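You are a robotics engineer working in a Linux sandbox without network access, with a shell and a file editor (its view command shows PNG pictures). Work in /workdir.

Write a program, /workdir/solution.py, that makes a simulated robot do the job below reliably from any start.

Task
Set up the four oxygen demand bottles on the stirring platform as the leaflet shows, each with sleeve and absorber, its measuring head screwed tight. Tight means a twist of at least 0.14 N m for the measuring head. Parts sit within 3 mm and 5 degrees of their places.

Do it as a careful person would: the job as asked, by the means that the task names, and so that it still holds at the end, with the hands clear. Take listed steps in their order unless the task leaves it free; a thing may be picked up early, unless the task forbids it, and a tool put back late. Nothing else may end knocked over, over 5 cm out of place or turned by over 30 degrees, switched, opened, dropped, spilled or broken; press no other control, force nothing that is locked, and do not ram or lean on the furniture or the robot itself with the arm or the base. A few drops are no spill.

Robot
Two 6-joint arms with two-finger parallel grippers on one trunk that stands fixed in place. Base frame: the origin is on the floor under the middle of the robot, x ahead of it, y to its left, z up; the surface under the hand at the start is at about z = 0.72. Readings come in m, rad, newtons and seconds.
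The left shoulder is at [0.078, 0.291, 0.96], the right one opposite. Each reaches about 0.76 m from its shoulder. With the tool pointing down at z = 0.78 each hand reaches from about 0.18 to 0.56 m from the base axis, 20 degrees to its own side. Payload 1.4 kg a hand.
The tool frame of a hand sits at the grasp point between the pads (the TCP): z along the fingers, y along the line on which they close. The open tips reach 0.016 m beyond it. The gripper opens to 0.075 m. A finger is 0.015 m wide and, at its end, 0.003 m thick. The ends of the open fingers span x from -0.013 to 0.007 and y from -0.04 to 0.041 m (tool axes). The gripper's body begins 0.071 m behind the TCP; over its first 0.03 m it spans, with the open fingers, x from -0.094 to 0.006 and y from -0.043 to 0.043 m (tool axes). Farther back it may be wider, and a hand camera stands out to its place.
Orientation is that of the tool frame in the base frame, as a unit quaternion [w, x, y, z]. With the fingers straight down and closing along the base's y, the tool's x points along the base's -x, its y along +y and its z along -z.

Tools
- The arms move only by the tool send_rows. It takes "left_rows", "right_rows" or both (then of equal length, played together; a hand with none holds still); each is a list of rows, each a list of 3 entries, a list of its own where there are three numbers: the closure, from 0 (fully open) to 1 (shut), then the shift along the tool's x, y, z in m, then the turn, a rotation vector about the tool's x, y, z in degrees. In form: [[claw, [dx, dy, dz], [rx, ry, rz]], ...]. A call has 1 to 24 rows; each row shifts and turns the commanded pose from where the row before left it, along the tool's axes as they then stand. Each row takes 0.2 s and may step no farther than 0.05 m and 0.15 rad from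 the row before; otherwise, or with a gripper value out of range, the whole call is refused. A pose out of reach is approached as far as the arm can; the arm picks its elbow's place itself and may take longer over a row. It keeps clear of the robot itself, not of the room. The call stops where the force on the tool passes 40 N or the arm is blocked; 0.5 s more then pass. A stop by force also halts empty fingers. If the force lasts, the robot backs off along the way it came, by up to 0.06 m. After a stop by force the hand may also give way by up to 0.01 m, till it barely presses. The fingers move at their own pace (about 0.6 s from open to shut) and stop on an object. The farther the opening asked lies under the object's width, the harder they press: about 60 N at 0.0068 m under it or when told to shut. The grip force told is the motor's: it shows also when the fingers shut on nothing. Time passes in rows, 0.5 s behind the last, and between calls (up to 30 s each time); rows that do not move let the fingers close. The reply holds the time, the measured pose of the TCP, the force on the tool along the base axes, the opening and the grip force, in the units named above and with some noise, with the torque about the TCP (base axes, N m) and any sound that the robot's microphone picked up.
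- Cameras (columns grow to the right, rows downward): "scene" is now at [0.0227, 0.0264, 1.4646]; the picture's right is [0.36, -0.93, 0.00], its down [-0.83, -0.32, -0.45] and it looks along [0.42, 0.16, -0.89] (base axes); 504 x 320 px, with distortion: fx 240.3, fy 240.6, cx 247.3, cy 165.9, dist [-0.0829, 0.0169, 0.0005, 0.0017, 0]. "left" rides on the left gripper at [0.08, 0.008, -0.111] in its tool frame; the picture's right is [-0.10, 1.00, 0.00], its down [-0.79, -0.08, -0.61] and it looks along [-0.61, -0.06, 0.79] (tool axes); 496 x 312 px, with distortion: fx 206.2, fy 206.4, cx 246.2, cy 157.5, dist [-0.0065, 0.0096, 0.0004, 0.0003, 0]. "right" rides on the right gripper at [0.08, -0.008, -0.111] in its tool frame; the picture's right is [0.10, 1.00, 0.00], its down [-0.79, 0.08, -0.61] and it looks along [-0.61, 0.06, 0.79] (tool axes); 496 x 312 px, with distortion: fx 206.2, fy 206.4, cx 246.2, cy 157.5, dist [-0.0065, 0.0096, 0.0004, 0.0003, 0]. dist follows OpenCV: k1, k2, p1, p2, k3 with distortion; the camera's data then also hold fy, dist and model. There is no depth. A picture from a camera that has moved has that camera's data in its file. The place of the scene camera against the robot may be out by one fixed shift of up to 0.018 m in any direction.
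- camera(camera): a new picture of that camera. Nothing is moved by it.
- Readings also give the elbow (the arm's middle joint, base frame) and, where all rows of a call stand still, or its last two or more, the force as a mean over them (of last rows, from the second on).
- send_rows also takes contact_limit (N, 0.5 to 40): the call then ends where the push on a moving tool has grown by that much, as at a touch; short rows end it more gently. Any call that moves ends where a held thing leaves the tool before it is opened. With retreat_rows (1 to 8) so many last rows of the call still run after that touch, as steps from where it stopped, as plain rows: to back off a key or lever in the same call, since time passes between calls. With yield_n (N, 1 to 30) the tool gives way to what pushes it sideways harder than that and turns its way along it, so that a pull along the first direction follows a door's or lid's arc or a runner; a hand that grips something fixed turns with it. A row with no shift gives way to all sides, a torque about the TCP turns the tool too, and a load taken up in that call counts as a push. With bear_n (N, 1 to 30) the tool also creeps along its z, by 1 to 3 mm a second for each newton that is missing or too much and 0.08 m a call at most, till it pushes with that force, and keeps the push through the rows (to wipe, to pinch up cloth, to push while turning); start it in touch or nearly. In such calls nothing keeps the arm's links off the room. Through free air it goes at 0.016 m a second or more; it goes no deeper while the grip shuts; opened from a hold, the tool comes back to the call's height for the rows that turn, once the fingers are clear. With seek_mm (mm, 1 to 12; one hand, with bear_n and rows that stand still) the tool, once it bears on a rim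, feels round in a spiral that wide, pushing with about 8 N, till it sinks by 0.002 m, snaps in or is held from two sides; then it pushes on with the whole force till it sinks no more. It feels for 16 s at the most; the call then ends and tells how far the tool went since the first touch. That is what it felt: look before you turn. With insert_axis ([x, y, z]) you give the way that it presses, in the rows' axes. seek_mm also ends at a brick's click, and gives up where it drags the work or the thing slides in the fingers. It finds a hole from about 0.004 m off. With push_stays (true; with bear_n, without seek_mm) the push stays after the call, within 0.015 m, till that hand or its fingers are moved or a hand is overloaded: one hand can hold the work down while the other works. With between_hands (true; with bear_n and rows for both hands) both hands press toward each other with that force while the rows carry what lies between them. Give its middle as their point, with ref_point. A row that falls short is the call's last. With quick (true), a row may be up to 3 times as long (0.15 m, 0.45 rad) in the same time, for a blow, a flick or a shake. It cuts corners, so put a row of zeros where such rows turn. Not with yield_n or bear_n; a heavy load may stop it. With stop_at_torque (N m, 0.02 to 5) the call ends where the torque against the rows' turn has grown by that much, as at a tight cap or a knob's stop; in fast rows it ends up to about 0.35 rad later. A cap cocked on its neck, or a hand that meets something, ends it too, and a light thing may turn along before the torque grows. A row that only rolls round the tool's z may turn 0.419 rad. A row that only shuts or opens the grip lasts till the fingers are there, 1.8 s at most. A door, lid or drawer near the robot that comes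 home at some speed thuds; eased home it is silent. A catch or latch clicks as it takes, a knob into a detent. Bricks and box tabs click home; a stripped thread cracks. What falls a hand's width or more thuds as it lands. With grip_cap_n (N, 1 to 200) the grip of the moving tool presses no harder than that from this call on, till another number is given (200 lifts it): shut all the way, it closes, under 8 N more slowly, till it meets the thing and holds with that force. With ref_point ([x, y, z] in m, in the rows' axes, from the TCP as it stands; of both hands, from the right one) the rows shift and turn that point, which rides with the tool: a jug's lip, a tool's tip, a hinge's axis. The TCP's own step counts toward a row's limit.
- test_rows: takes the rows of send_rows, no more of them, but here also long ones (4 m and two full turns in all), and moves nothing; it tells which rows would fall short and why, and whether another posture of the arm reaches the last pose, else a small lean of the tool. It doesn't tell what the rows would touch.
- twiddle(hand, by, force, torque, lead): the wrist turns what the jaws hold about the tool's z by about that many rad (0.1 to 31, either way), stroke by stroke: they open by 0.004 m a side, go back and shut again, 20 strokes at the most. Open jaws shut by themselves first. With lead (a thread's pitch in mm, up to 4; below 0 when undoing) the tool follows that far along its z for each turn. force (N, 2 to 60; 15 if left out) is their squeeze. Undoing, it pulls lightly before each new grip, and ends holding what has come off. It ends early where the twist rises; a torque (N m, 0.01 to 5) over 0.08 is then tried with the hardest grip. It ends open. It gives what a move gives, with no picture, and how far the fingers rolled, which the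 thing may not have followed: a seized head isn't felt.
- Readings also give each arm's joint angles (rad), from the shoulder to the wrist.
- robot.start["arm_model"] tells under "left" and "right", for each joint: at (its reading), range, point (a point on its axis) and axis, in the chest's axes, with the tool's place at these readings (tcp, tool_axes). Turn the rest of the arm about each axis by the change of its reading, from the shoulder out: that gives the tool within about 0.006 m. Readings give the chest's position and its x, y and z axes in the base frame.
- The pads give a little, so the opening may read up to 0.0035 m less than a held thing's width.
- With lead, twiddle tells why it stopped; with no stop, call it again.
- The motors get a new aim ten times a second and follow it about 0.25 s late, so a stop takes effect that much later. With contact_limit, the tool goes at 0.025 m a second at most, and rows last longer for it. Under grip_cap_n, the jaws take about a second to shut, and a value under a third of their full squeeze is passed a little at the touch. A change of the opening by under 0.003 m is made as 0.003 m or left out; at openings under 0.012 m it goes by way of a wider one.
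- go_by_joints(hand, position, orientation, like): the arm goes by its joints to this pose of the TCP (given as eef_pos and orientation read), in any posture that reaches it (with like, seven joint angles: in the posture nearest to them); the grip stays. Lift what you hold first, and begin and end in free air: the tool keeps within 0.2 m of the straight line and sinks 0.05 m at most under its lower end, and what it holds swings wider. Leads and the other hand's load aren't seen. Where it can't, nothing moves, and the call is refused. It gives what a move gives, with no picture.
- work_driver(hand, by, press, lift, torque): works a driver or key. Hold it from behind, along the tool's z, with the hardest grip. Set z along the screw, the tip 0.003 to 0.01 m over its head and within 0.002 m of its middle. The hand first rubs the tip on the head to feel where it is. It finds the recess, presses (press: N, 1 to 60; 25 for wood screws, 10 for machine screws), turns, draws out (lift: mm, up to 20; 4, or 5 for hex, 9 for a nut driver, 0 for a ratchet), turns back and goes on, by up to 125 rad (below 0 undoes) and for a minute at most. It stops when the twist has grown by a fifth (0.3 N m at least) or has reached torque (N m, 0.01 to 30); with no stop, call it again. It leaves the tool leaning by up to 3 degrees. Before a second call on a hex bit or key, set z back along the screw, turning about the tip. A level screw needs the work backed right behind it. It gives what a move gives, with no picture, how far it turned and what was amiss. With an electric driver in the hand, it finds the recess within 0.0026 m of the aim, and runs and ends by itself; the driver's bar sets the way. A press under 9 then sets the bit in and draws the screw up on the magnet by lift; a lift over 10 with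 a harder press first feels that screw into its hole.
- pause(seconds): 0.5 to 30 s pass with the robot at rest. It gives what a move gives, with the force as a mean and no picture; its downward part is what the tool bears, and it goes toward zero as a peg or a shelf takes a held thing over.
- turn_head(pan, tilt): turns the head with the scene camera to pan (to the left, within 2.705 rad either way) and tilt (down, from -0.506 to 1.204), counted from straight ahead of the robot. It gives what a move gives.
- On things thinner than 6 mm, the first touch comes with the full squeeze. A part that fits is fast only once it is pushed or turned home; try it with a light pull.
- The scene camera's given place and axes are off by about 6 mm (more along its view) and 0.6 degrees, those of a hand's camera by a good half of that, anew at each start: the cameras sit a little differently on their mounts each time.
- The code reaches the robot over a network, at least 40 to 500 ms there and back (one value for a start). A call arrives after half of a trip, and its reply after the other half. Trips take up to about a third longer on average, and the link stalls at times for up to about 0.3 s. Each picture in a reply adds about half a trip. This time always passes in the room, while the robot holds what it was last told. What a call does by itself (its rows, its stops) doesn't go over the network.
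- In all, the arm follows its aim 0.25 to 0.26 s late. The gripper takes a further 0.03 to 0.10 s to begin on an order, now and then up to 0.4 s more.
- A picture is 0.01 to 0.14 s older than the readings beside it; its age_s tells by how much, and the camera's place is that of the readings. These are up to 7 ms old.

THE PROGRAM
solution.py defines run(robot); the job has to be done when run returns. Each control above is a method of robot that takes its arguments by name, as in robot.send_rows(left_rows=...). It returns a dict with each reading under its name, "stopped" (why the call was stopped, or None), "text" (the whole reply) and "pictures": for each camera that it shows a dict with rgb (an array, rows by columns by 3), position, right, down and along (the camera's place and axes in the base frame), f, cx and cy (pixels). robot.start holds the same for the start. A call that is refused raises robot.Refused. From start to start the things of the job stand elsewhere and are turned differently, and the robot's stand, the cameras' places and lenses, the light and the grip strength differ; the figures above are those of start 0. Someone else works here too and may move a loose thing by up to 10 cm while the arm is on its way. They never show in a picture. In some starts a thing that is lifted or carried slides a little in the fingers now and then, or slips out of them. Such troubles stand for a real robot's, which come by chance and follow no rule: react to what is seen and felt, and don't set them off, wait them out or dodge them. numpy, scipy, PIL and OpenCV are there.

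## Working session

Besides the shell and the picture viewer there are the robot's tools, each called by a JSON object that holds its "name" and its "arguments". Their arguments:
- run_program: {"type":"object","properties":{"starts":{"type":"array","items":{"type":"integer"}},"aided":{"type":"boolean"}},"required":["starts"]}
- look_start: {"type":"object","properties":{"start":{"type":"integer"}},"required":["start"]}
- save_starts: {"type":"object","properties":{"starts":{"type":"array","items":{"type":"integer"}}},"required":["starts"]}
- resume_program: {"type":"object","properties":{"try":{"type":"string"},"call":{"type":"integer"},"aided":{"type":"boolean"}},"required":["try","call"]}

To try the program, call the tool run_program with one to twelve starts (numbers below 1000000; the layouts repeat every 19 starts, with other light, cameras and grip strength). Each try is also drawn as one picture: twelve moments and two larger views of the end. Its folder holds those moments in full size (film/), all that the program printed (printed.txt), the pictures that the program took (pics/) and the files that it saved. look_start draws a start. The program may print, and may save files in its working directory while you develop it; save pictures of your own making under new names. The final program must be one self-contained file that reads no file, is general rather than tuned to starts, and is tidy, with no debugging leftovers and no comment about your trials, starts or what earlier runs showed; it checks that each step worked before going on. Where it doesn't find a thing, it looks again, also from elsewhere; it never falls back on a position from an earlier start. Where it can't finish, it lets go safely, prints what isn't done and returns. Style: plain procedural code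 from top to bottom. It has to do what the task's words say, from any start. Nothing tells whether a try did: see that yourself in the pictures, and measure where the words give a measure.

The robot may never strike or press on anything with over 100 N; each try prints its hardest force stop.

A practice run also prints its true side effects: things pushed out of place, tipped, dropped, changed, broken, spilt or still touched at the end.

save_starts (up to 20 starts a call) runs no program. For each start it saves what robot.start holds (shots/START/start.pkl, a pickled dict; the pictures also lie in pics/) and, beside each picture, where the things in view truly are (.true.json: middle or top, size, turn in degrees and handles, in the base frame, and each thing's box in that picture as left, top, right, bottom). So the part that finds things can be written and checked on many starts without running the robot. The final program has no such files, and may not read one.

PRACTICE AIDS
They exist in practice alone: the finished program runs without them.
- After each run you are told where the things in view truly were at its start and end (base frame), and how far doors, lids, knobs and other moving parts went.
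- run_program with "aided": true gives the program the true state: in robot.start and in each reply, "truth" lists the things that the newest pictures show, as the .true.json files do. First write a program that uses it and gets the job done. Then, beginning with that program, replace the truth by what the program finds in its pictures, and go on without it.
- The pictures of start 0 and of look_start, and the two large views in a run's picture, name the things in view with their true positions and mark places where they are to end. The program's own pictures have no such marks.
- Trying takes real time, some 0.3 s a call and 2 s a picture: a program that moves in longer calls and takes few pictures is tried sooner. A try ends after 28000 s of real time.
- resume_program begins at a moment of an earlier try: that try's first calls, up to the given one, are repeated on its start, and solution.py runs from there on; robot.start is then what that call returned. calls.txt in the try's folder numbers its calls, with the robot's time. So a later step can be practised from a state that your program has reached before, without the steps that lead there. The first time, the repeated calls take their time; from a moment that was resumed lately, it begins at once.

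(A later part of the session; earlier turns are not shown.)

View /workdir/v/all0.png

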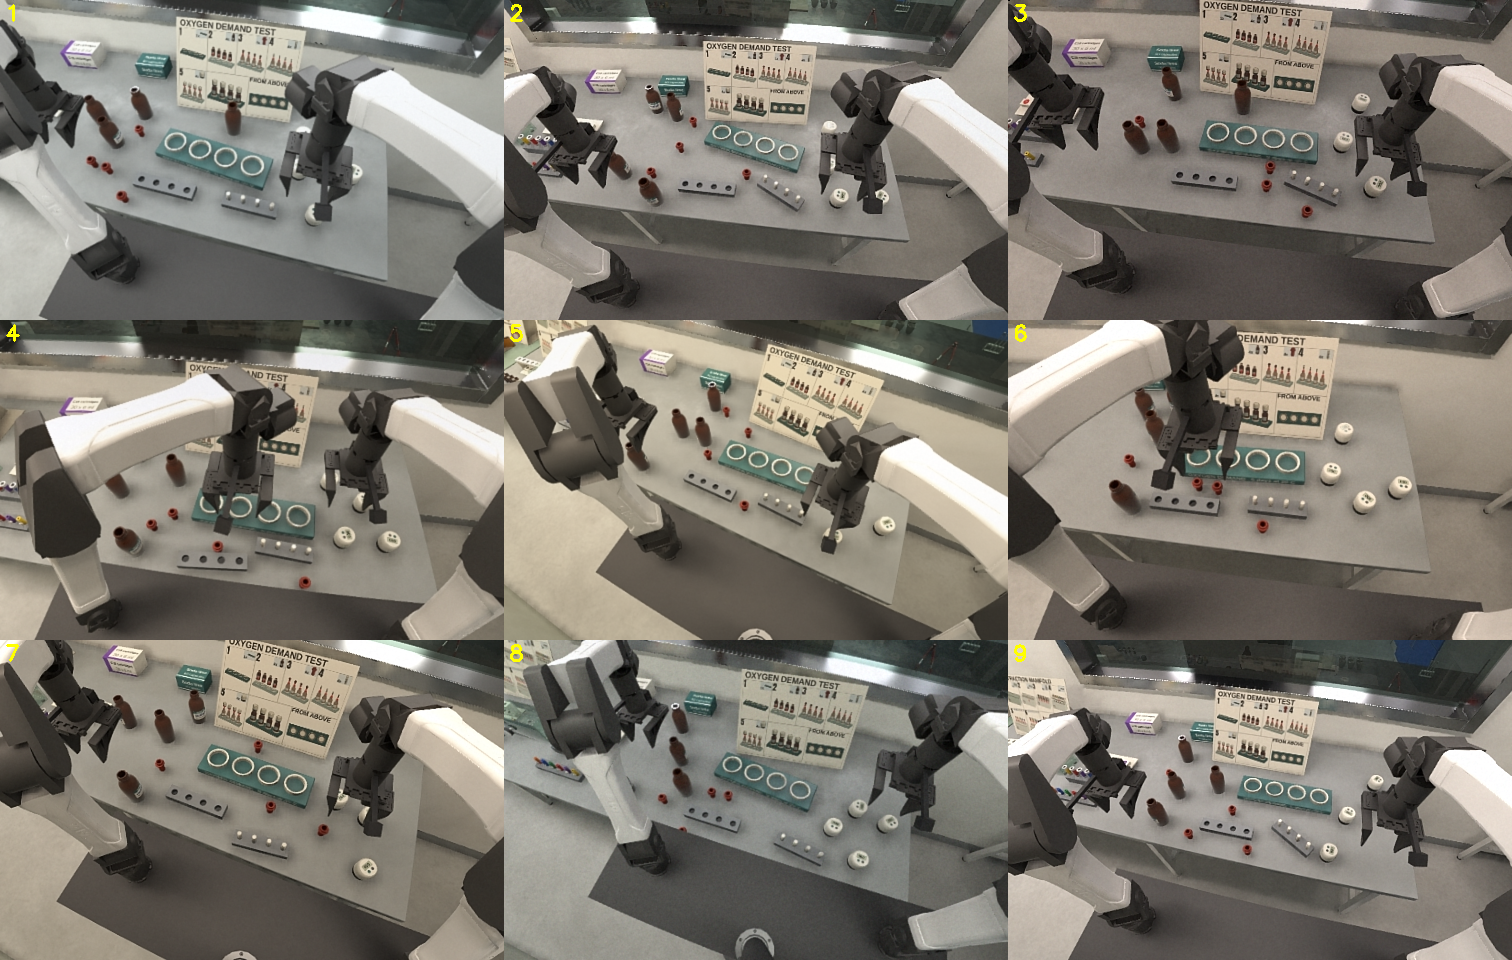

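View /workdir/v/all1.png

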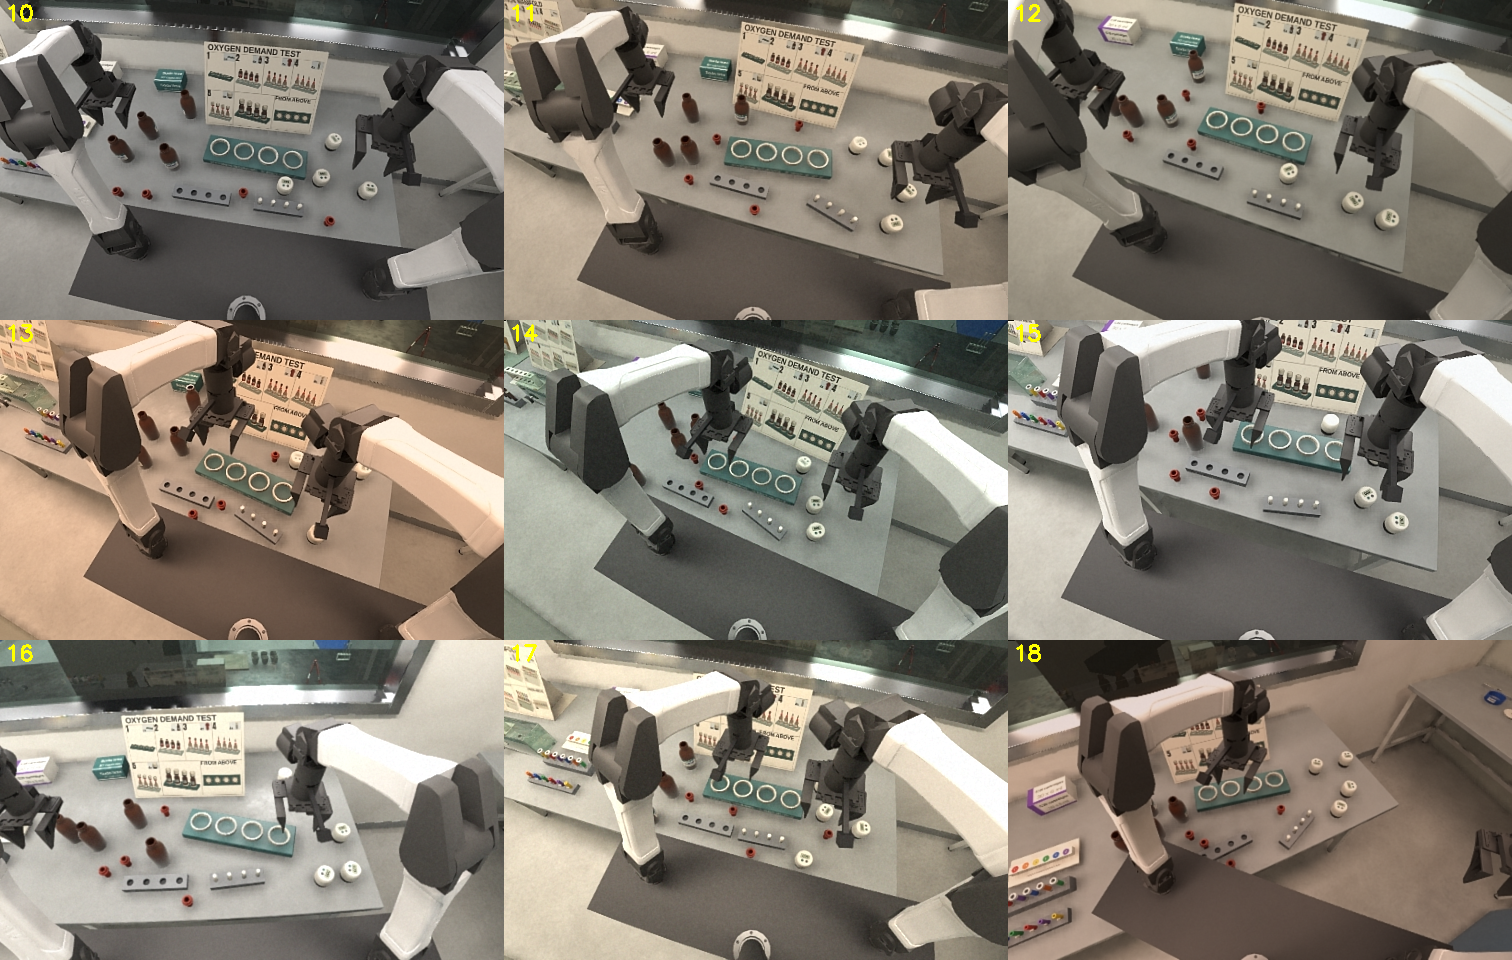

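```bash
cd /workdir && cat > kin.py <<'E'
import numpy as np, pickle
from scipy.spatial.transform import Rotation as Rot
def fk(m,q,chest=np.array([0,0,0.96]),allp=False):
    R=np.eye(3);t=np.zeros(3);pts=[];axs=[]
    for i in range(7):
        a=np.array(m['axis'][i]);p=np.array(m['point'][i])
        pts.append(R@p+t+chest);axs.append(R@a)
        if np.linalg.norm(a)<.5: continue
        r=Rot.from_rotvec(a/np.linalg.norm(a)*(q[i]-m['at'][i])).as_matrix()
        t=t+R@(p-r@p);R=R@r
    P=R@np.array(m['tcp'])+t+chest;A=R@np.array(m['tool_axes']).T
    return (P,A,np.array(pts),np.array(axs)) if allp else (P,A)
if __name__=='__main__':
    np.set_printoptions(precision=4,suppress=True)
    for s in [0,1,5]:
      d=pickle.load(open(f'shots/{s}/start.pkl','rb'))
      for h in ['left','right']:
        m=d['arm_model'][h]
        P,A,pts,axs=fk(m,[0,0,0,np.pi/2,0,np.pi/2,0],allp=True)
        print(h,P,'\n',A,'\n',np.hstack([pts,axs]))
E
python3 kin.py
```

```text
left [0.5653 0.2999 1.24  ] 
 [[ 0.0001  0.      1.    ]
 [-0.0001  1.     -0.    ]
 [-1.     -0.0002  0.0001]] 
 [[ 0.06    0.3     0.9191  0.      0.     -1.    ]
 [ 0.08    0.2999  0.96    0.0001  1.      0.    ]
 [ 0.08    0.2999  0.96    0.      0.      0.    ]
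 [ 0.08    0.3     1.224   0.0001  1.     -0.    ]
 [ 0.3249  0.2999  1.284   0.0001  1.      0.    ]
 [ 0.3989  0.3     1.3236  0.     -0.      1.    ]
 [ 0.4343  0.3     1.2841 -1.      0.     -0.0001]]
right [ 0.5652 -0.3     1.24  ] 
 [[ 0.0001  0.0001  1.    ]
 [ 0.      1.     -0.0001]
 [-1.      0.      0.0001]] 
 [[ 0.06   -0.3     0.9191  0.      0.      1.    ]
 [ 0.08   -0.3     0.96    0.0001  1.      0.    ]
 [ 0.08   -0.3     0.96    0.      0.      0.    ]
 [ 0.08   -0.3     1.224   0.0001  1.     -0.    ]
 [ 0.325  -0.3     1.284   0.0001  1.     -0.    ]
 [ 0.399  -0.3     1.3235  0.0001 -0.     -1.    ]
 [ 0.4343 -0.3     1.284   1.     -0.0001  0.0001]]
left [0.5652 0.3    1.24  ] 
 [[-0.0001  0.0001  1.    ]
 [-0.      1.     -0.0001]
 [-1.     -0.0001 -0.    ]] 
 [[ 0.06    0.3     0.9191  0.      0.     -1.    ]
 [ 0.08    0.3     0.96    0.0001  1.      0.    ]
 [ 0.08    0.3     0.96    0.      0.      0.    ]
 [ 0.08    0.3     1.224   0.0001  1.      0.    ]
 [ 0.325   0.2999  1.284   0.0001  1.     -0.    ]
 [ 0.3989  0.3     1.3235  0.      0.0001  1.    ]
 [ 0.4343  0.3     1.2839 -1.      0.0001  0.    ]]
right [ 0.5653 -0.3     1.2401] 
 [[ 0.0001  0.0001  1.    ]
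 [-0.      1.     -0.    ]
 [-1.      0.      0.0001]] 
 [[ 0.06   -0.3     0.9191  0.      0.      1.    ]
 [ 0.08   -0.2999  0.96    0.      0.9999  0.    ]
 [ 0.08   -0.2999  0.96    0.      0.      0.    ]
 [ 0.08   -0.3     1.224   0.      0.9999  0.    ]
 [ 0.325  -0.3     1.284   0.      0.9999  0.    ]
 [ 0.399  -0.3     1.3236  0.0001 -0.     -0.9999]
 [ 0.4343 -0.3     1.2841  1.     -0.      0.0001]]
left [0.5653 0.3    1.2399] 
 [[-0.0001  0.0001  1.    ]
 [-0.      1.     -0.    ]
 [-1.      0.     -0.    ]] 
 [[ 0.06    0.3     0.9191  0.      0.     -1.    ]
 [ 0.08    0.3     0.96   -0.      0.9999  0.    ]
 [ 0.08    0.3     0.96    0.      0.      0.    ]
 [ 0.08    0.2999  1.224  -0.      0.9999  0.    ]
 [ 0.325   0.3     1.284  -0.      0.9999  0.    ]
 [ 0.3991  0.3     1.3235  0.0001  0.      1.    ]
 [ 0.4343  0.3     1.284  -1.      0.      0.    ]]
right [ 0.5653 -0.3     1.2401] 
 [[ 0.0001 -0.      1.    ]
 [ 0.      1.      0.    ]
 [-1.      0.      0.0001]] 
 [[ 0.06   -0.3     0.9191  0.      0.      1.    ]
 [ 0.0799 -0.3     0.96   -0.      1.      0.    ]
 [ 0.0799 -0.3     0.96    0.      0.      0.    ]
 [ 0.08   -0.3     1.224  -0.      1.     -0.    ]
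 [ 0.325  -0.2999  1.2841 -0.      1.     -0.    ]
 [ 0.3991 -0.3     1.3236  0.0001  0.     -1.    ]
 [ 0.4343 -0.3     1.284   1.      0.      0.0001]]
```

{"name": "look_start", "arguments": {"start": 3}}

```text
time_s: 0.0
left_eef_pos: [0.2894, 0.4235, 0.9958]
left_orientation: [0.0, -0.002, 1.0, 0.006]
left_ft_force: [-0.3, 1.2, -0.4]
left_wrist_torque: [0.02, 0.0, -0.02]
left_opening: 0.075
left_grasp_force: 0.1
left_joint angles: [-0.419, 0.101, 0.0, 1.656, 1.379, 1.581, -0.417]
left_elbow: [0.1029, 0.3189, 1.2231]
right_eef_pos: [0.327, -0.2194, 0.9469]
right_orientation: [-0.001, 0.0, 1.0, 0.004]
right_ft_force: [0.0, -0.5, -0.1]
right_wrist_torque: [0.03, 0.01, 0.01]
right_opening: 0.075
right_grasp_force: 0.1
right_joint angles: [0.25, 0.195, 0.0, 1.744, 1.204, 1.564, 0.251]
right_elbow: [0.1288, -0.2821, 1.2189]
chest position: [-0.0001, -0.0001, 0.96]
chest axes: [[1.0, 0.0, 0.0], [0.0, 1.0, 0.0], [0.0, 0.0, 1.0]]
head pan, tilt: [0.126, 1.049]
pictures: runs/002_start3/pics/000_scene.png, runs/002_start3/pics/000_right.png, runs/002_start3/pics/000_left.png
```

View /workdir/runs/002_start3/pics/000_scene.png

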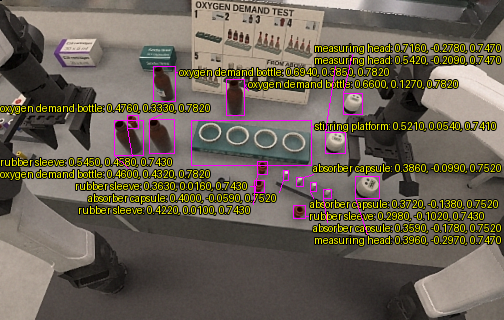

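```bash
cd /workdir && python3 -c "
import pickle, cv2, numpy as np
d=pickle.load(open('shots/3/start.pkl','rb'))
im=d['pictures']['scene']['rgb'][:,:,::-1]
a=cv2.resize(im[0:110,185:320],None,fx=7,fy=7,interpolation=cv2.INTER_CUBIC)
cv2.imwrite('v/a.png',a)
d=pickle.load(open('shots/0/start.pkl','rb'))
cv2.imwrite('v/b.png',np.vstack([cv2.resize(d['pictures'][c]['rgb'][:,:,::-1],None,fx=2.5,fy=2.5,interpolation=cv2.INTER_CUBIC) for c in ['left','right']]))
"
```

```text
(no output)
```

View /workdir/v/a.png

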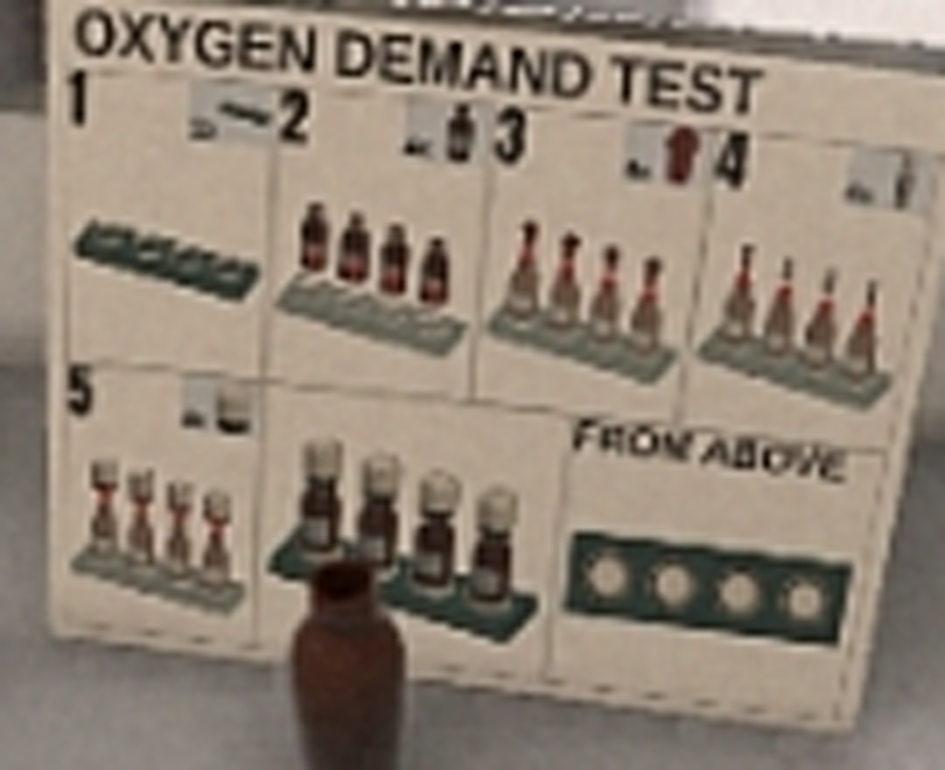

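View /workdir/v/b.png

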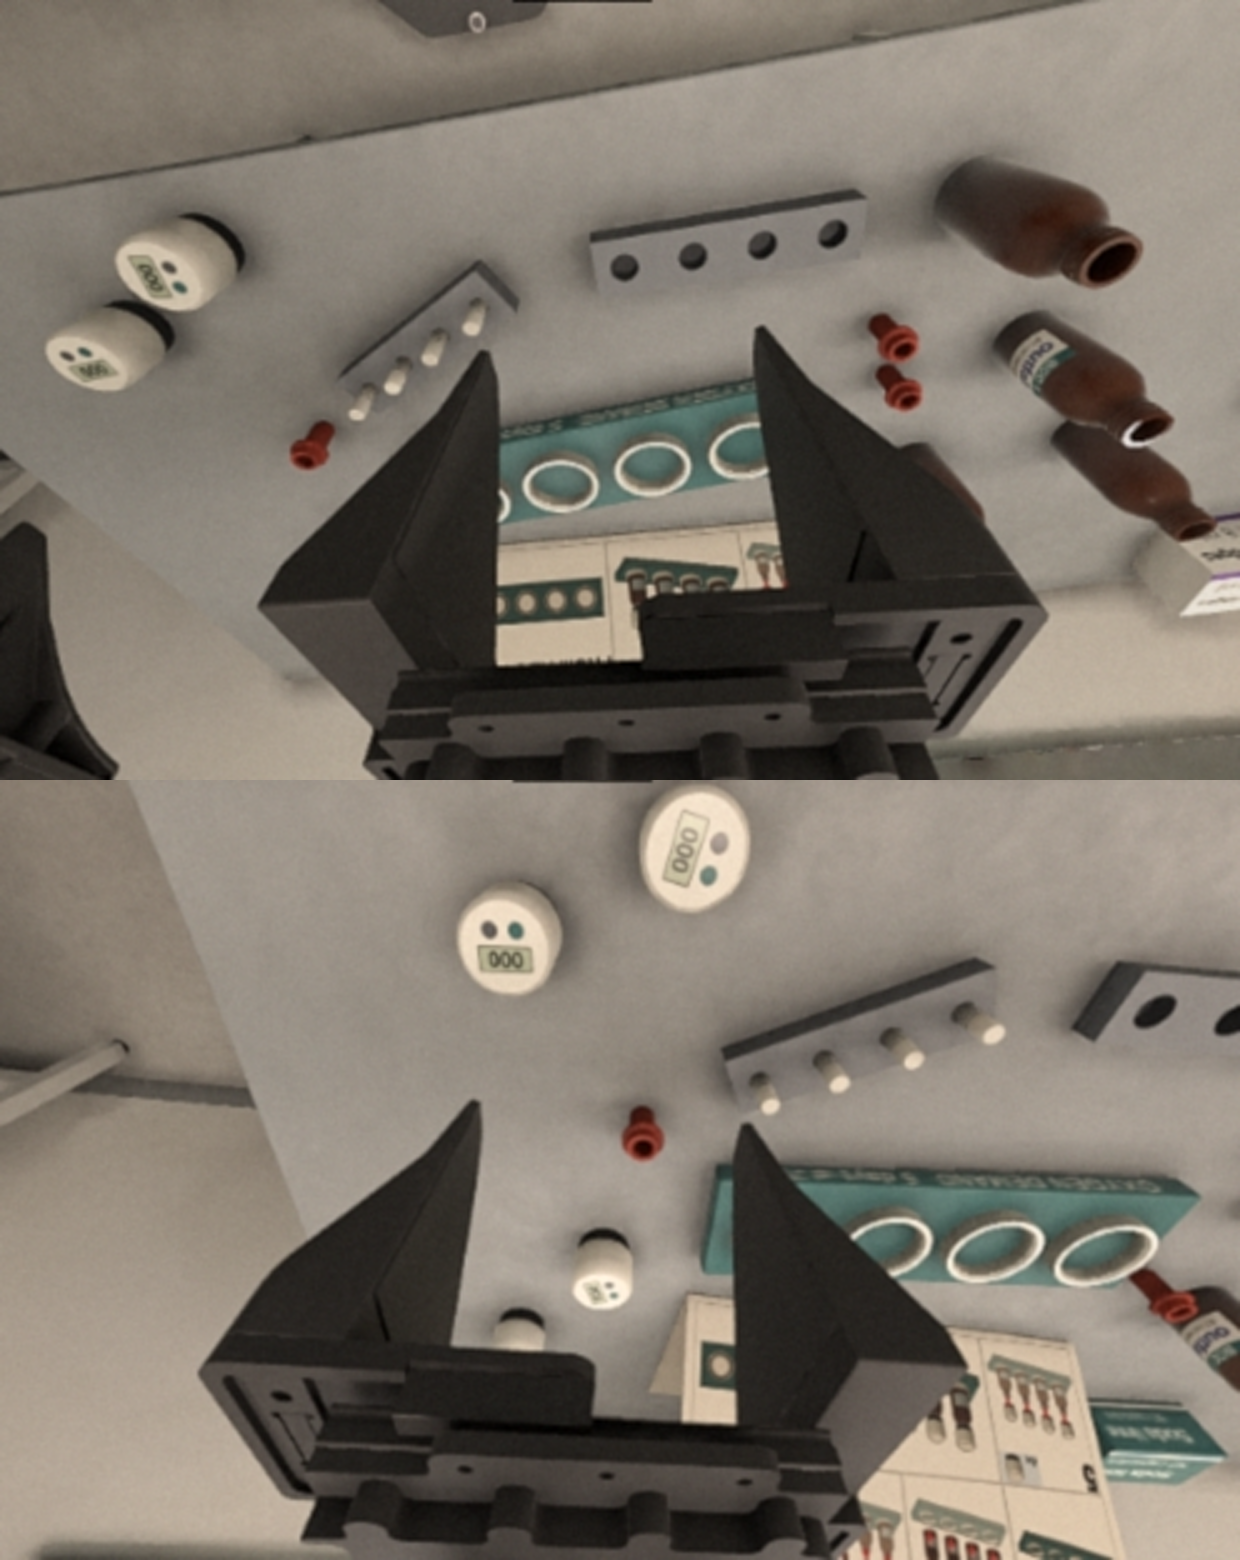

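```bash
cd /workdir && cat > lib0.py <<'E'
import numpy as np, pickle, time
import cv2
from scipy.spatial.transform import Rotation as Rot
np.set_printoptions(precision=4,suppress=True,linewidth=200)
SIDE={'left':1.0,'right':-1.0}
def rv(v): return Rot.from_rotvec(np.asarray(v,float)).as_matrix()
def vr(R): return Rot.from_matrix(R).as_rotvec()
def rz(a): return rv([0,0,a])
def ry(a): return rv([0,a,0])
def rx(a): return rv([a,0,0])
DOWN=np.diag([-1.0,1.0,-1.0])
def tool(az,tilt): return rz(az)@ry(-tilt)@DOWN
def quat(q): return Rot.from_quat([q[1],q[2],q[3],q[0]]).as_matrix()
def toquat(R):
    q=Rot.from_matrix(R).as_quat(); return [q[3],q[0],q[1],q[2]]
def base(h): return np.array([0.06,0.3*SIDE[h],0.96])
def ik(h,P,A):
    w5=P-0.1663*A[:,2]-0.044*A[:,0]-base(h)
    psi=np.arctan2(w5[1],w5[0]); B=rz(-psi)@A; z=B[:,2]
    phi=np.arctan2(-z[2],z[0]); 
    if phi<-np.pi/2: phi+=2*np.pi
    dl=np.arcsin(np.clip(z[1],-1,1))
    C=(ry(phi)@rz(dl)@ry(np.pi/2)).T@B
    roll=np.arctan2(C[1,0],C[0,0])
    r=np.hypot(w5[0],w5[1])-0.02-0.074*np.cos(phi); u=w5[2]+0.074*np.sin(phi)
    d=np.hypot(r,u); l1,l2,off=0.264,0.25224,0.24017
    c=(d*d-l1*l1-l2*l2)/(2*l1*l2)
    bend=np.arccos(np.clip(c,-1,1))
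    q1=np.arctan2(r,u)-np.arctan2(l2*np.sin(bend),l1+l2*np.cos(bend))
    q3=bend+off; q4=phi-q1-q3+np.pi/2
    s=SIDE[h]
    return np.array([-s*psi,q1,0,q3,q4,np.pi/2+s*dl,-s*roll]), l1+l2-d
S={}
def note(r):
    S['r']=r; S['log'].append({k:v for k,v in r.items() if k not in('pictures','arm_model')}); return r
def init(robot):
    S['robot']=robot; S['log']=[]; S['pics']=[]; note(robot.start)
    S['claw']={h:0.0 for h in SIDE}
    S['cmd']={h:pose(h) for h in SIDE}
def pose(h,r=None):
    r=r or S['r']; return np.array(r[h+'_eef_pos']),quat(r[h+'_orientation'])
def snap(cam,tag=''):
    r=note(S['robot'].camera(camera=cam)); p=dict(r['pictures'][cam]); p['cam']=cam;p['tag']=tag;p['read']=S['log'][-1]; S['pics'].append(p); return p
def save(): pickle.dump({'log':S['log'],'pics':S['pics'],'start':S['robot'].start},open('data.pkl','wb'))
def rows_to(h,P0,A0,P,A,step=0.03,astep=0.1,n=None):
    w=vr(A0.T@A)
    n=n or max(1,int(np.ceil(max(np.linalg.norm(P-P0)/step,np.linalg.norm(w)/astep))))
    rows=[];Ac=A0
    for i in range(n):
        rows.append([S['claw'][h],(Ac.T@(P-P0)/n).tolist(),np.degrees(w/n).tolist()]); Ac=Ac@rv(w/n)
    return rows
def show(h,tag=''):
    r=S['r'];P,A=pose(h);Pc,Ac=S['cmd'][h]
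    print(tag,h,'t',r['time_s'],'P',P,'cmd-P mm',((Pc-P)*1000).round(1),'deg',np.degrees(vr(Ac@A.T)).round(1),'F',r[h+'_ft_force'],'T',r[h+'_wrist_torque'],'op',r[h+'_opening'],r[h+'_grasp_force'],r['stopped'])
def go(h,P,A,step=0.03,astep=0.1,**kw):
    P=np.array(P,float)
    rows=rows_to(h,*S['cmd'][h],P,A,step,astep)
    for i in range(0,len(rows),24):
        r=note(S['robot'].send_rows(**{h+'_rows':rows[i:i+24]},**kw))
        if r['stopped']: print('STOP',r['stopped']);break
    S['cmd'][h]=(P,A)
    return r
E
python3 -c "
from lib0 import *
for s in [0,3,8]:
  d=pickle.load(open(f'shots/{s}/start.pkl','rb'))
  for h in SIDE: print(ik(h,*pose(h,d)),d[h+'_joint angles'])
"
cat > e1.py <<'E'
def run(robot):
    init(robot)
    h='left'
    P0,A0=pose(h)
    t=time.time()
    r=go(h,P0+[0.05,0,0],A0); print(r['text']); print(r.keys(), r['pictures'].keys(), time.time()-t); show(h)
    for i in range(2):
        note(robot.send_rows(left_rows=[[0,[0,0,0],[0,0,0]]])); show(h,'zero')
    for d in [[0.05,0,0],[0,0,-0.05],[0,0,0.05],[0,0.05,0],[0,-0.05,0]]:
        go(h,S['cmd'][h][0]+d,A0); show(h,str(d))
    for d in [[0.002,0,0],[-0.002,0,0],[0,0.002,0],[0,-0.002,0],[0,0,-0.002],[0,0,0.002]]:
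        for i in range(6):
            go(h,S['cmd'][h][0]+d,A0); show(h,str(d))
    print(robot.test_rows(left_rows=[[0,[-0.5,0,0],[0,0,0]]]))
    go('left',[0.15,0.58,1.0],tool(0.8,0));show('left')
    go('right',[0.15,-0.58,1.0],tool(-0.8,0));show('right')
    r=note(robot.turn_head(pan=0.25,tilt=1.0)); print(r['pictures'].keys())
    t=time.time();snap('scene'); print(time.time()-t); print(S['r']['text']); print(S['r'].get('truth'))
    save()
E
cat lib0.py e1.py > solution.py
```

```text
(array([0.4586, 0.126 , 0.    , 1.6669, 1.3459, 1.5788, 0.4566]), np.float64(0.12580512880862071)) [0.457, 0.124, 0.0, 1.669, 1.346, 1.578, 0.457]
(array([0.4045, 0.4178, 0.    , 1.4475, 1.2731, 1.5634, 0.4026]), np.float64(0.09119339674512245)) [0.405, 0.417, 0.0, 1.447, 1.274, 1.564, 0.403]
(array([-0.4187,  0.1025,  0.    ,  1.655 ,  1.3792,  1.5818, -0.4148]), np.float64(0.12379966832866957)) [-0.419, 0.101, 0.0, 1.656, 1.379, 1.581, -0.417]
(array([0.2493, 0.1946, 0.    , 1.7432, 1.2037, 1.5626, 0.2493]), np.float64(0.13896459989402637)) [0.25, 0.195, 0.0, 1.744, 1.204, 1.564, 0.251]
(array([-0.5068,  0.4448,  0.    ,  1.4101,  1.2747,  1.5801, -0.5068]), np.float64(0.08579075974086725)) [-0.508, 0.443, 0.0, 1.412, 1.272, 1.58, -0.506]
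(array([0.2843, 0.2358, 0.    , 1.5337, 1.3844, 1.563 , 0.2822]), np.float64(0.10420010945708652)) [0.284, 0.236, 0.0, 1.534, 1.384, 1.562, 0.281]
```

{"name": "run_program", "arguments": {"starts": [3], "aided": true}}

```text
start 3: the program ran to its end; ended at 48 s after 49 calls; force stops 0; side effects: none; picture: runs/003_start3/film.png
truly, at the start (base frame, m): stirring platform middle [0.521, 0.054, 0.741], turned -91.0 degrees; oxygen demand bottle middle [0.694, 0.385, 0.782], turned -129.0 degrees; rubber sleeve middle [0.363, 0.016, 0.743], turned -117.0 degrees; absorber capsule middle [0.4, -0.059, 0.752], turned -109.0 degrees; oxygen demand bottle middle [0.476, 0.333, 0.782], turned 84.0 degrees; rubber sleeve middle [0.545, 0.458, 0.743], turned -144.0 degrees; absorber capsule middle [0.386, -0.099, 0.752], turned -109.0 degrees; oxygen demand bottle middle [0.46, 0.432, 0.782], turned 119.0 degrees; rubber sleeve middle [0.422, 0.01, 0.743], turned 90.0 degrees; absorber capsule middle [0.372, -0.138, 0.752], turned -109.0 degrees; oxygen demand bottle middle [0.66, 0.127, 0.782], turned 75.0 degrees; rubber sleeve middle [0.298, -0.102, 0.743], turned 77.0 degrees; absorber capsule middle [0.359, -0.178, 0.752], turned -109.0 degrees; measuring head middle [0.396, -0.297, 0.747], turned 153.0 degrees; measuring head middle [0.542, -0.209, 0.747], turned 75.0 degrees; measuring head middle [0.716, -0.278, 0.747], turned 68.0 degrees
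truly, at the end (base frame, m): stirring platform middle [0.521, 0.054, 0.741], turned -91.0 degrees; oxygen demand bottle middle [0.694, 0.385, 0.782], turned -129.0 degrees; rubber sleeve middle [0.363, 0.016, 0.743], turned -117.0 degrees; absorber capsule middle [0.4, -0.059, 0.752], turned -109.0 degrees; oxygen demand bottle middle [0.476, 0.333, 0.782], turned 84.0 degrees; rubber sleeve middle [0.545, 0.458, 0.743], turned -144.0 degrees; absorber capsule middle [0.386, -0.099, 0.752], turned -109.0 degrees; oxygen demand bottle middle [0.46, 0.432, 0.782], turned 119.0 degrees; rubber sleeve middle [0.422, 0.01, 0.743], turned 90.0 degrees; absorber capsule middle [0.372, -0.138, 0.752], turned -109.0 degrees; oxygen demand bottle middle [0.66, 0.127, 0.782], turned 75.0 degrees; rubber sleeve middle [0.298, -0.102, 0.743], turned 77.0 degrees; absorber capsule middle [0.359, -0.178, 0.752], turned -109.0 degrees; measuring head middle [0.396, -0.297, 0.747], turned 153.0 degrees; measuring head middle [0.598, -0.383, 0.747], turned 13.0 degrees; measuring head middle [0.542, -0.209, 0.747], turned 75.0 degrees
-2.9 -2. ] deg [ 0.6 -0.  -0. ] F [-0.8, 3.6, -2.4] T [-0.05, -0.02, -0.05] op 0.075 0.1 None
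dict_keys([])
0.45772433280944824
taken
[{'name': 'stirring platform', 'centre': [0.521, 0.054, 0.741], 'size': [0.37, 0.11, 0.042], 'yaw': -91.0, 'tilt': 0, 'foot_top_z': [0.72, 0.762]}, {'name': 'oxygen demand bottle', 'centre': [0.694, 0.385, 0.782], 'size': [0.056, 0.056, 0.125], 'yaw': -129.0, 'tilt': 0, 'foot_top_z': [0.72, 0.845]}, {'name': 'rubber sleeve', 'centre': [0.363, 0.016, 0.743], 'size': [0.03, 0.029, 0.046], 'yaw': -117.0, 'tilt': 0, 'foot_top_z': [0.72, 0.766]}, {'name': 'absorber capsule', 'centre': [0.4, -0.059, 0.752], 'size': [0.012, 0.012, 0.05], 'yaw': -109.0, 'tilt': 0, 'foot_top_z': [0.727, 0.777]}, {'name': 'oxygen demand bottle', 'centre': [0.476, 0.333, 0.782], 'size': [0.056, 0.056, 0.125], 'yaw': 84.0, 'tilt': 0, 'foot_top_z': [0.72, 0.845]}, {'name': 'rubber sleeve', 'centre': [0.545, 0.458, 0.743], 'size': [0.03, 0.029, 0.046], 'yaw': -144.0, 'tilt': 0, 'foot_top_z': [0.72, 0.766]}, {'name': 'absorber capsule', 'centre': [0.386, -0.099, 0.752], 'size': [0.012, 0.012, 0.05], 'yaw': -109.0, 'tilt': 0, 'foot_top_z': [0.727, 0.777]}, {'name': 'oxygen demand bottle', 'centre': [0.46, 0.432, 0.782], 'size': [0.056, 0.056, 0.125], 'yaw': 119.0, 'tilt': 0, 'foot_top_z': [0.72, 0.845]}, {'name': 'rubber sleeve', 'centre': [0.422, 0.01, 0.743], 'size': [0.03, 0.029, 0.046], 'yaw': 90.0, 'tilt': 0, 'foot_top_z': [0.72, 0.766]}, {'name': 'absorber capsule', 'centre': [0.372, -0.138, 0.752], 'size': [0.012, 0.012, 0.05], 'yaw': -109.0, 'tilt': 0, 'foot_top_z': [0.727, 0.777]}, {'name': 'oxygen demand bottle', 'centre': [0.66, 0.127, 0.782], 'size': [0.056, 0.056, 0.125], 'yaw': 75.0, 'tilt': 0, 'foot_top_z': [0.72, 0.845]}, {'name': 'rubber sleeve', 'centre': [0.298, -0.102, 0.743], 'size': [0.03, 0.029, 0.046], 'yaw': 77.0, 'tilt': 0, 'foot_top_z':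 [0.72, 0.766]}, {'name': 'absorber capsule', 'centre': [0.359, -0.178, 0.752], 'size': [0.012, 0.012, 0.05], 'yaw': -109.0, 'tilt': 0, 'foot_top_z': [0.727, 0.777]}, {'name': 'measuring head', 'centre': [0.396, -0.297, 0.747], 'size': [0.052, 0.052, 0.054], 'yaw': 153.0, 'tilt': 0, 'foot_top_z': [0.72, 0.774]}, {'name': 'measuring head', 'centre': [0.598, -0.383, 0.747], 'size': [0.052, 0.052, 0.054], 'yaw': 13.0, 'tilt': 0, 'foot_top_z': [0.72, 0.774]}, {'name': 'measuring head', 'centre': [0.542, -0.209, 0.747], 'size': [0.052, 0.052, 0.054], 'yaw': 75.0, 'tilt': 0, 'foot_top_z': [0.72, 0.774]}]
```

```bash
cd /workdir; ls -R runs/003_start3 | head -40; cut -c1-220 runs/003_start3/printed.txt | head -120; head -5 runs/003_start3/calls.txt | cut -c1-300
```

```text
runs/003_start3:
calls.txt
data.pkl
film
film.png
pics
printed.txt
solution.py

runs/003_start3/film:
00_0s.png
01_6s.png
02_12s.png
03_17s.png
04_22s.png
05_27s.png
06_27s.png
07_33s.png
08_38s.png
09_46s.png
10_47s.png
11_48s.png

runs/003_start3/pics:
000_left.json
000_left.png
000_right.json
000_right.png
000_scene.json
000_scene.png
057_scene.json
057_scene.png
time_s: 1.0
left_eef_pos: [0.3347, 0.424, 0.9963]
left_orientation: [0.003, -0.001, 1.0, 0.007]
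left_ft_force: [-6.2, -2.4, -3.4]
left_wrist_torque: [0.04, -0.05, -0.04]
left_opening: 0.075
left_grasp_force: 0.0
left_joint angles: [-0.367, 0.26, 0.0, 1.464, 1.407, 1.581, -0.365]
left_elbow: [0.1418, 0.3321, 1.215]
right_eef_pos: [0.3271, -0.2196, 0.9469]
right_orientation: [-0.002, 0.001, 1.0, 0.004]
right_ft_force: [1.2, 0.4, 0.5]
right_wrist_torque: [0.03, 0.01, 0.01]
right_opening: 0.075
right_grasp_force: 0.0
right_joint angles: [0.25, 0.195, 0.0, 1.744, 1.204, 1.564, 0.251]
right_elbow: [0.1288, -0.2821, 1.2189]
left joints allow a turn about the tool's z of: [1.745, -2.443]
chest position: [-0.0001, -0.0001, 0.96]
chest axes: [[1.0, 0.0, 0.0], [0.0, 1.0, 0.0], [0.0, 0.0, 1.0]]
head pan, tilt: [0.126, 1.049]
dict_keys(['stopped', 'text', 'time_s', 'left_eef_pos', 'left_orientation', 'left_ft_force', 'left_wrist_torque', 'left_opening', 'left_grasp_force', 'left_joint angles', 'left_elbow', 'right_eef_pos', 'right_orientation
 left t 1.0 P [0.3347 0.424  0.9963] cmd-P mm [ 4.7 -0.5 -0.5] deg [-0.1  0.3  0.1] F [-6.2, -2.4, -3.4] T [0.04, -0.05, -0.04] op 0.075 0.0 None
zero left t 1.9 P [0.3352 0.4239 0.9964] cmd-P mm [ 4.2 -0.4 -0.6] deg [-0.1  0.5  0.2] F [-3.8, -1.3, -2.0] T [0.02, -0.02, -0.02] op 0.075 0.1 None
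zero left t 2.8 P [0.3351 0.4238 0.9961] cmd-P mm [ 4.3 -0.3 -0.3] deg [-0.1  0.5  0.2] F [-3.3, -1.6, -1.6] T [0.02, -0.04, -0.04] op 0.075 0.0 None
[0.05, 0, 0] left t 3.8 P [0.3867 0.425  0.9972] cmd-P mm [ 2.7 -1.5 -1.4] deg [-0.   0.5  0.1] F [-6.8, -2.0, -3.9] T [-0.01, -0.02, 0.0] op 0.075 0.1 None
[0, 0, -0.05] left t 4.9 P [0.3909 0.4242 0.9487] cmd-P mm [-1.5 -0.7 -2.9] deg [-0.   0.5  0.1] F [1.5, 1.2, 1.6] T [-0.02, 0.01, -0.03] op 0.075 0.0 None
[0, 0, 0.05] left t 6.0 P [0.3889 0.4243 0.9965] cmd-P mm [ 0.5 -0.8 -0.7] deg [-0.   0.5  0. ] F [-1.8, -0.8, -1.6] T [0.01, -0.02, 0.05] op 0.075 0.1 None
[0, 0.05, 0] left t 7.0 P [0.3896 0.4717 0.9955] cmd-P mm [-0.2  1.8  0.3] deg [-0.2  0.3 -0.1] F [-6.2, -3.4, -3.5] T [0.02, 0.0, 0.07] op 0.075 0.0 None
[0, -0.05, 0] left t 8.1 P [0.3899 0.4263 0.9936] cmd-P mm [-0.5 -2.8  2.2] deg [ 0.3 -0.5  0.1] F [4.3, 2.6, 0.6] T [0.0, 0.01, -0.03] op 0.075 0.0 None
[0.002, 0, 0] left t 9.0 P [0.3902 0.425  0.9936] cmd-P mm [ 1.2 -1.5  2.2] deg [ 0.3 -0.5  0.1] F [-3.9, -0.1, -2.1] T [-0.01, 0.0, -0.04] op 0.075 0.0 None
[0.002, 0, 0] left t 9.9 P [0.3931 0.4259 0.9974] cmd-P mm [ 0.3 -2.4 -1.6] deg [-0.   0.3  0.1] F [-4.4, -1.3, -2.7] T [0.01, -0.04, -0.01] op 0.075 0.1 None
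[0.002, 0, 0] left t 10.7 P [0.3942 0.4259 0.9978] cmd-P mm [ 1.2 -2.4 -2. ] deg [-0.   0.5  0.1] F [0.8, -0.2, 0.1] T [0.0, 0.01, -0.01] op 0.075 0.0 None
[0.002, 0, 0] left t 11.7 P [0.3955 0.4247 0.9974] cmd-P mm [ 1.9 -1.2 -1.6] deg [-0.   0.3  0.1] F [-3.8, -0.1, -2.7] T [-0.01, -0.01, -0.03] op 0.075 0.0 None
[0.002, 0, 0] left t 12.6 P [0.3976 0.4253 0.9976] cmd-P mm [ 1.8 -1.8 -1.8] deg [-0.   0.5  0.1] F [-4.0, -0.2, -2.0] T [0.0, -0.05, -0.06] op 0.075 0.1 None
[0.002, 0, 0] left t 13.5 P [0.3994 0.4248 0.998 ] cmd-P mm [ 2.  -1.3 -2.2] deg [-0.   0.5  0.1] F [-5.3, 0.0, -2.5] T [-0.02, -0.03, 0.0] op 0.075 0.0 None
[-0.002, 0, 0] left t 14.3 P [0.3995 0.425  0.9981] cmd-P mm [-0.1 -1.5 -2.3] deg [-0.   0.5  0.1] F [0.1, 0.5, 0.5] T [0.01, -0.02, -0.05] op 0.075 0.1 None
[-0.002, 0, 0] left t 15.2 P [0.3968 0.4252 0.995 ] cmd-P mm [ 0.6 -1.7  0.8] deg [ 0.2 -0.2 -0. ] F [7.3, 2.4, 2.7] T [-0.01, 0.01, 0.01] op 0.075 0.2 None
[-0.002, 0, 0] left t 16.1 P [0.3949 0.424  0.992 ] cmd-P mm [ 0.5 -0.5  3.8] deg [ 0.3 -0.7  0.1] F [3.4, 2.0, 1.7] T [0.0, 0.0, 0.01] op 0.075 0.0 None
[-0.002, 0, 0] left t 17.0 P [0.3944 0.4238 0.992 ] cmd-P mm [-1.  -0.3  3.8] deg [ 0.2 -0.6  0.1] F [4.3, 2.2, 1.4] T [-0.01, 0.01, -0.03] op 0.075 0.1 None
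[-0.002, 0, 0] left t 17.9 P [0.3927 0.4241 0.9921] cmd-P mm [-1.3 -0.6  3.7] deg [ 0.2 -0.5 -0. ] F [7.1, 2.3, 2.6] T [-0.06, 0.05, 0.02] op 0.075 0.0 None
[-0.002, 0, 0] left t 18.7 P [0.391  0.4233 0.9925] cmd-P mm [-1.6  0.2  3.3] deg [ 0.2 -0.6 -0. ] F [5.8, 1.7, 1.2] T [-0.04, 0.05, 0.02] op 0.075 0.1 None
[0, 0.002, 0] left t 19.6 P [0.3905 0.4234 0.9925] cmd-P mm [-1.1  2.1  3.3] deg [ 0.2 -0.6 -0. ] F [4.9, 1.8, 1.7] T [-0.04, 0.06, 0.04] op 0.075 0.0 None
[0, 0.002, 0] left t 20.5 P [0.3899 0.425  0.9925] cmd-P mm [-0.5  2.5  3.3] deg [ 0.2 -0.6 -0. ] F [2.8, -0.6, 0.6] T [-0.03, -0.01, 0.04] op 0.075 0.0 None
[0, 0.002, 0] left t 21.3 P [0.3887 0.4277 0.9924] cmd-P mm [0.7 1.8 3.4] deg [ 0.3 -0.7 -0.1] F [-5.0, -2.2, -2.0] T [-0.02, 0.0, 0.02] op 0.075 0.1 None
[0, 0.002, 0] left t 22.2 P [0.3884 0.4294 0.9929] cmd-P mm [1.  2.1 2.9] deg [ 0.3 -0.6 -0.1] F [-2.1, -1.1, -2.4] T [-0.01, -0.04, 0.04] op 0.075 0.0 None
[0, 0.002, 0] left t 23.1 P [0.3878 0.4316 0.9929] cmd-P mm [1.6 1.9 2.9] deg [ 0.3 -0.6 -0. ] F [-1.9, -1.3, -1.6] T [0.03, -0.05, 0.03] op 0.075 0.1 None
[0, 0.002, 0] left t 24.0 P [0.3897 0.4329 0.9955] cmd-P mm [-0.3  2.6  0.3] deg [ 0.1  0.  -0. ] F [-4.4, -2.0, -2.9] T [0.04, -0.01, 0.04] op 0.075 0.1 None
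[0, -0.002, 0] left t 24.8 P [0.3899 0.4328 0.9956] cmd-P mm [-0.5  0.7  0.2] deg [0.1 0.1 0. ] F [1.7, -0.1, 1.2] T [0.04, -0.03, 0.04] op 0.075 0.1 None
[0, -0.002, 0] left t 25.7 P [0.3902 0.4313 0.9955] cmd-P mm [-0.8  0.2  0.3] deg [ 0.1 -0.   0.2] F [-2.6, -0.8, -1.4] T [0.05, -0.04, -0.02] op 0.075 0.0 None
[0, -0.002, 0] left t 26.6 P [0.3904 0.4311 0.9956] cmd-P mm [-1.  -1.6  0.2] deg [0.1 0.1 0.2] F [2.9, 0.8, 1.5] T [-0.04, 0.01, -0.02] op 0.075 0.1 None
[0, -0.002, 0] left t 27.5 P [0.3896 0.4289 0.9937] cmd-P mm [-0.2 -1.4  2.1] deg [ 0.2 -0.3  0.1] F [-0.8, 0.7, -0.1] T [-0.03, 0.01, -0.03] op 0.075 0.1 None
[0, -0.002, 0] left t 28.4 P [0.3884 0.4262 0.9928] cmd-P mm [ 1.  -0.7  3. ] deg [ 0.3 -0.7  0.1] F [4.0, 1.7, 1.5] T [-0.01, -0.02, -0.04] op 0.075 0.1 None
[0, -0.002, 0] left t 29.2 P [0.3891 0.4243 0.9927] cmd-P mm [ 0.3 -0.8  3.1] deg [ 0.3 -0.7  0.1] F [2.7, 2.2, 0.6] T [-0.04, 0.01, -0.05] op 0.075 0.1 None
[0, 0, -0.002] left t 30.1 P [0.3886 0.4245 0.9915] cmd-P mm [ 0.8 -1.   2.3] deg [ 0.3 -0.6  0.1] F [3.4, 2.4, 1.0] T [-0.02, 0.01, -0.04] op 0.075 0.0 None
[0, 0, -0.002] left t 31.0 P [0.389  0.4245 0.9887] cmd-P mm [ 0.4 -1.   3.1] deg [ 0.3 -0.7  0.1] F [4.0, 2.2, 1.0] T [0.03, 0.05, -0.03] op 0.075 0.1 None
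[0, 0, -0.002] left t 31.8 P [0.3881 0.4241 0.9862] cmd-P mm [ 1.3 -0.6  3.6] deg [ 0.3 -0.7  0.1] F [5.6, 1.7, 2.2] T [0.01, 0.05, -0.03] op 0.075 0.0 None
[0, 0, -0.002] left t 32.7 P [0.3883 0.424  0.9858] cmd-P mm [ 1.1 -0.5  2. ] deg [ 0.3 -0.7  0.1] F [5.0, 1.7, 2.5] T [-0.05, 0.01, -0.05] op 0.075 0.0 None
[0, 0, -0.002] left t 33.6 P [0.3887 0.4241 0.9845] cmd-P mm [ 0.7 -0.6  1.3] deg [ 0.3 -0.6  0.1] F [3.6, 2.1, 1.2] T [-0.01, 0.06, -0.04] op 0.075 0.0 None
[0, 0, -0.002] left t 34.5 P [0.3893 0.4245 0.984 ] cmd-P mm [ 0.1 -1.  -0.2] deg [ 0.2 -0.5  0.1] F [6.6, 2.4, 3.3] T [-0.01, 0.04, -0.02] op 0.075 0.1 None
[0, 0, 0.002] left t 35.4 P [0.3893 0.4243 0.9831] cmd-P mm [ 0.1 -0.8  2.7] deg [ 0.2 -0.5  0.1] F [3.2, 1.0, 0.8] T [-0.01, 0.01, -0.04] op 0.075 0.0 None
[0, 0, 0.002] left t 36.2 P [0.3887 0.4242 0.9842] cmd-P mm [ 0.7 -0.7  3.6] deg [ 0.2 -0.6  0.1] F [-1.5, -0.5, -1.5] T [0.01, 0.03, -0.04] op 0.075 0.1 None
[0, 0, 0.002] left t 37.1 P [0.3889 0.424  0.9862] cmd-P mm [ 0.5 -0.5  3.6] deg [ 0.2 -0.5  0.1] F [-0.4, 0.6, -1.8] T [0.0, -0.01, -0.01] op 0.075 0.0 None
[0, 0, 0.002] left t 38.0 P [0.3885 0.4241 0.9878] cmd-P mm [ 0.9 -0.6  4. ] deg [ 0.2 -0.5  0.1] F [-0.3, 0.5, -1.4] T [0.01, -0.01, -0.01] op 0.075 0.0 None
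[0, 0, 0.002] left t 38.8 P [0.389  0.4241 0.9903] cmd-P mm [ 0.4 -0.6  3.5] deg [ 0.2 -0.3  0.1] F [-1.9, 0.1, -2.0] T [0.0, -0.05, -0.05] op 0.075 0.1 None
[0, 0, 0.002] left t 39.7 P [0.3885 0.4237 0.9929] cmd-P mm [ 0.9 -0.2  2.9] deg [ 0.2 -0.3  0.1] F [-3.8, -0.7, -4.1] T [0.02, -0.06, -0.05] op 0.075 0.0 None
{'stopped': None, 'text': 'left hand would fall short: row 1 (row 1: joint 4 at its end (1 is at the shoulder); short by 0.481 m and 0.0 rad; no clear posture reaches the last pose from here)', 'left hand would fall shor
 left t 42.5 P [0.1469 0.578  0.9976] cmd-P mm [3.1 2.  2.4] deg [-0.2 -0.3  0.2] F [-0.7, -5.0, -2.4] T [0.05, 0.02, 0.07] op 0.075 0.1 None
 right t 46.0 P [ 0.152  -0.5771  1.002 ] cmd-P mm [-2.  -2.9 -2. ] deg [ 0.6 -0.  -0. ] F [-0.8, 3.6, -2.4] T [-0.05, -0.02, -0.05] op 0.075 0.1 None
dict_keys([])
0.45772433280944824
taken
[{'name': 'stirring platform', 'centre': [0.521, 0.054, 0.741], 'size': [0.37, 0.11, 0.042], 'yaw': -91.0, 'tilt': 0, 'foot_top_z': [0.72, 0.762]}, {'name': 'oxygen demand bottle', 'centre': [0.694, 0.385, 0.782], 'size'
1 1.0 s send_rows
2 1.9 s send_rows
3 2.8 s send_rows
4 3.8 s send_rows
5 4.9 s send_rows
```

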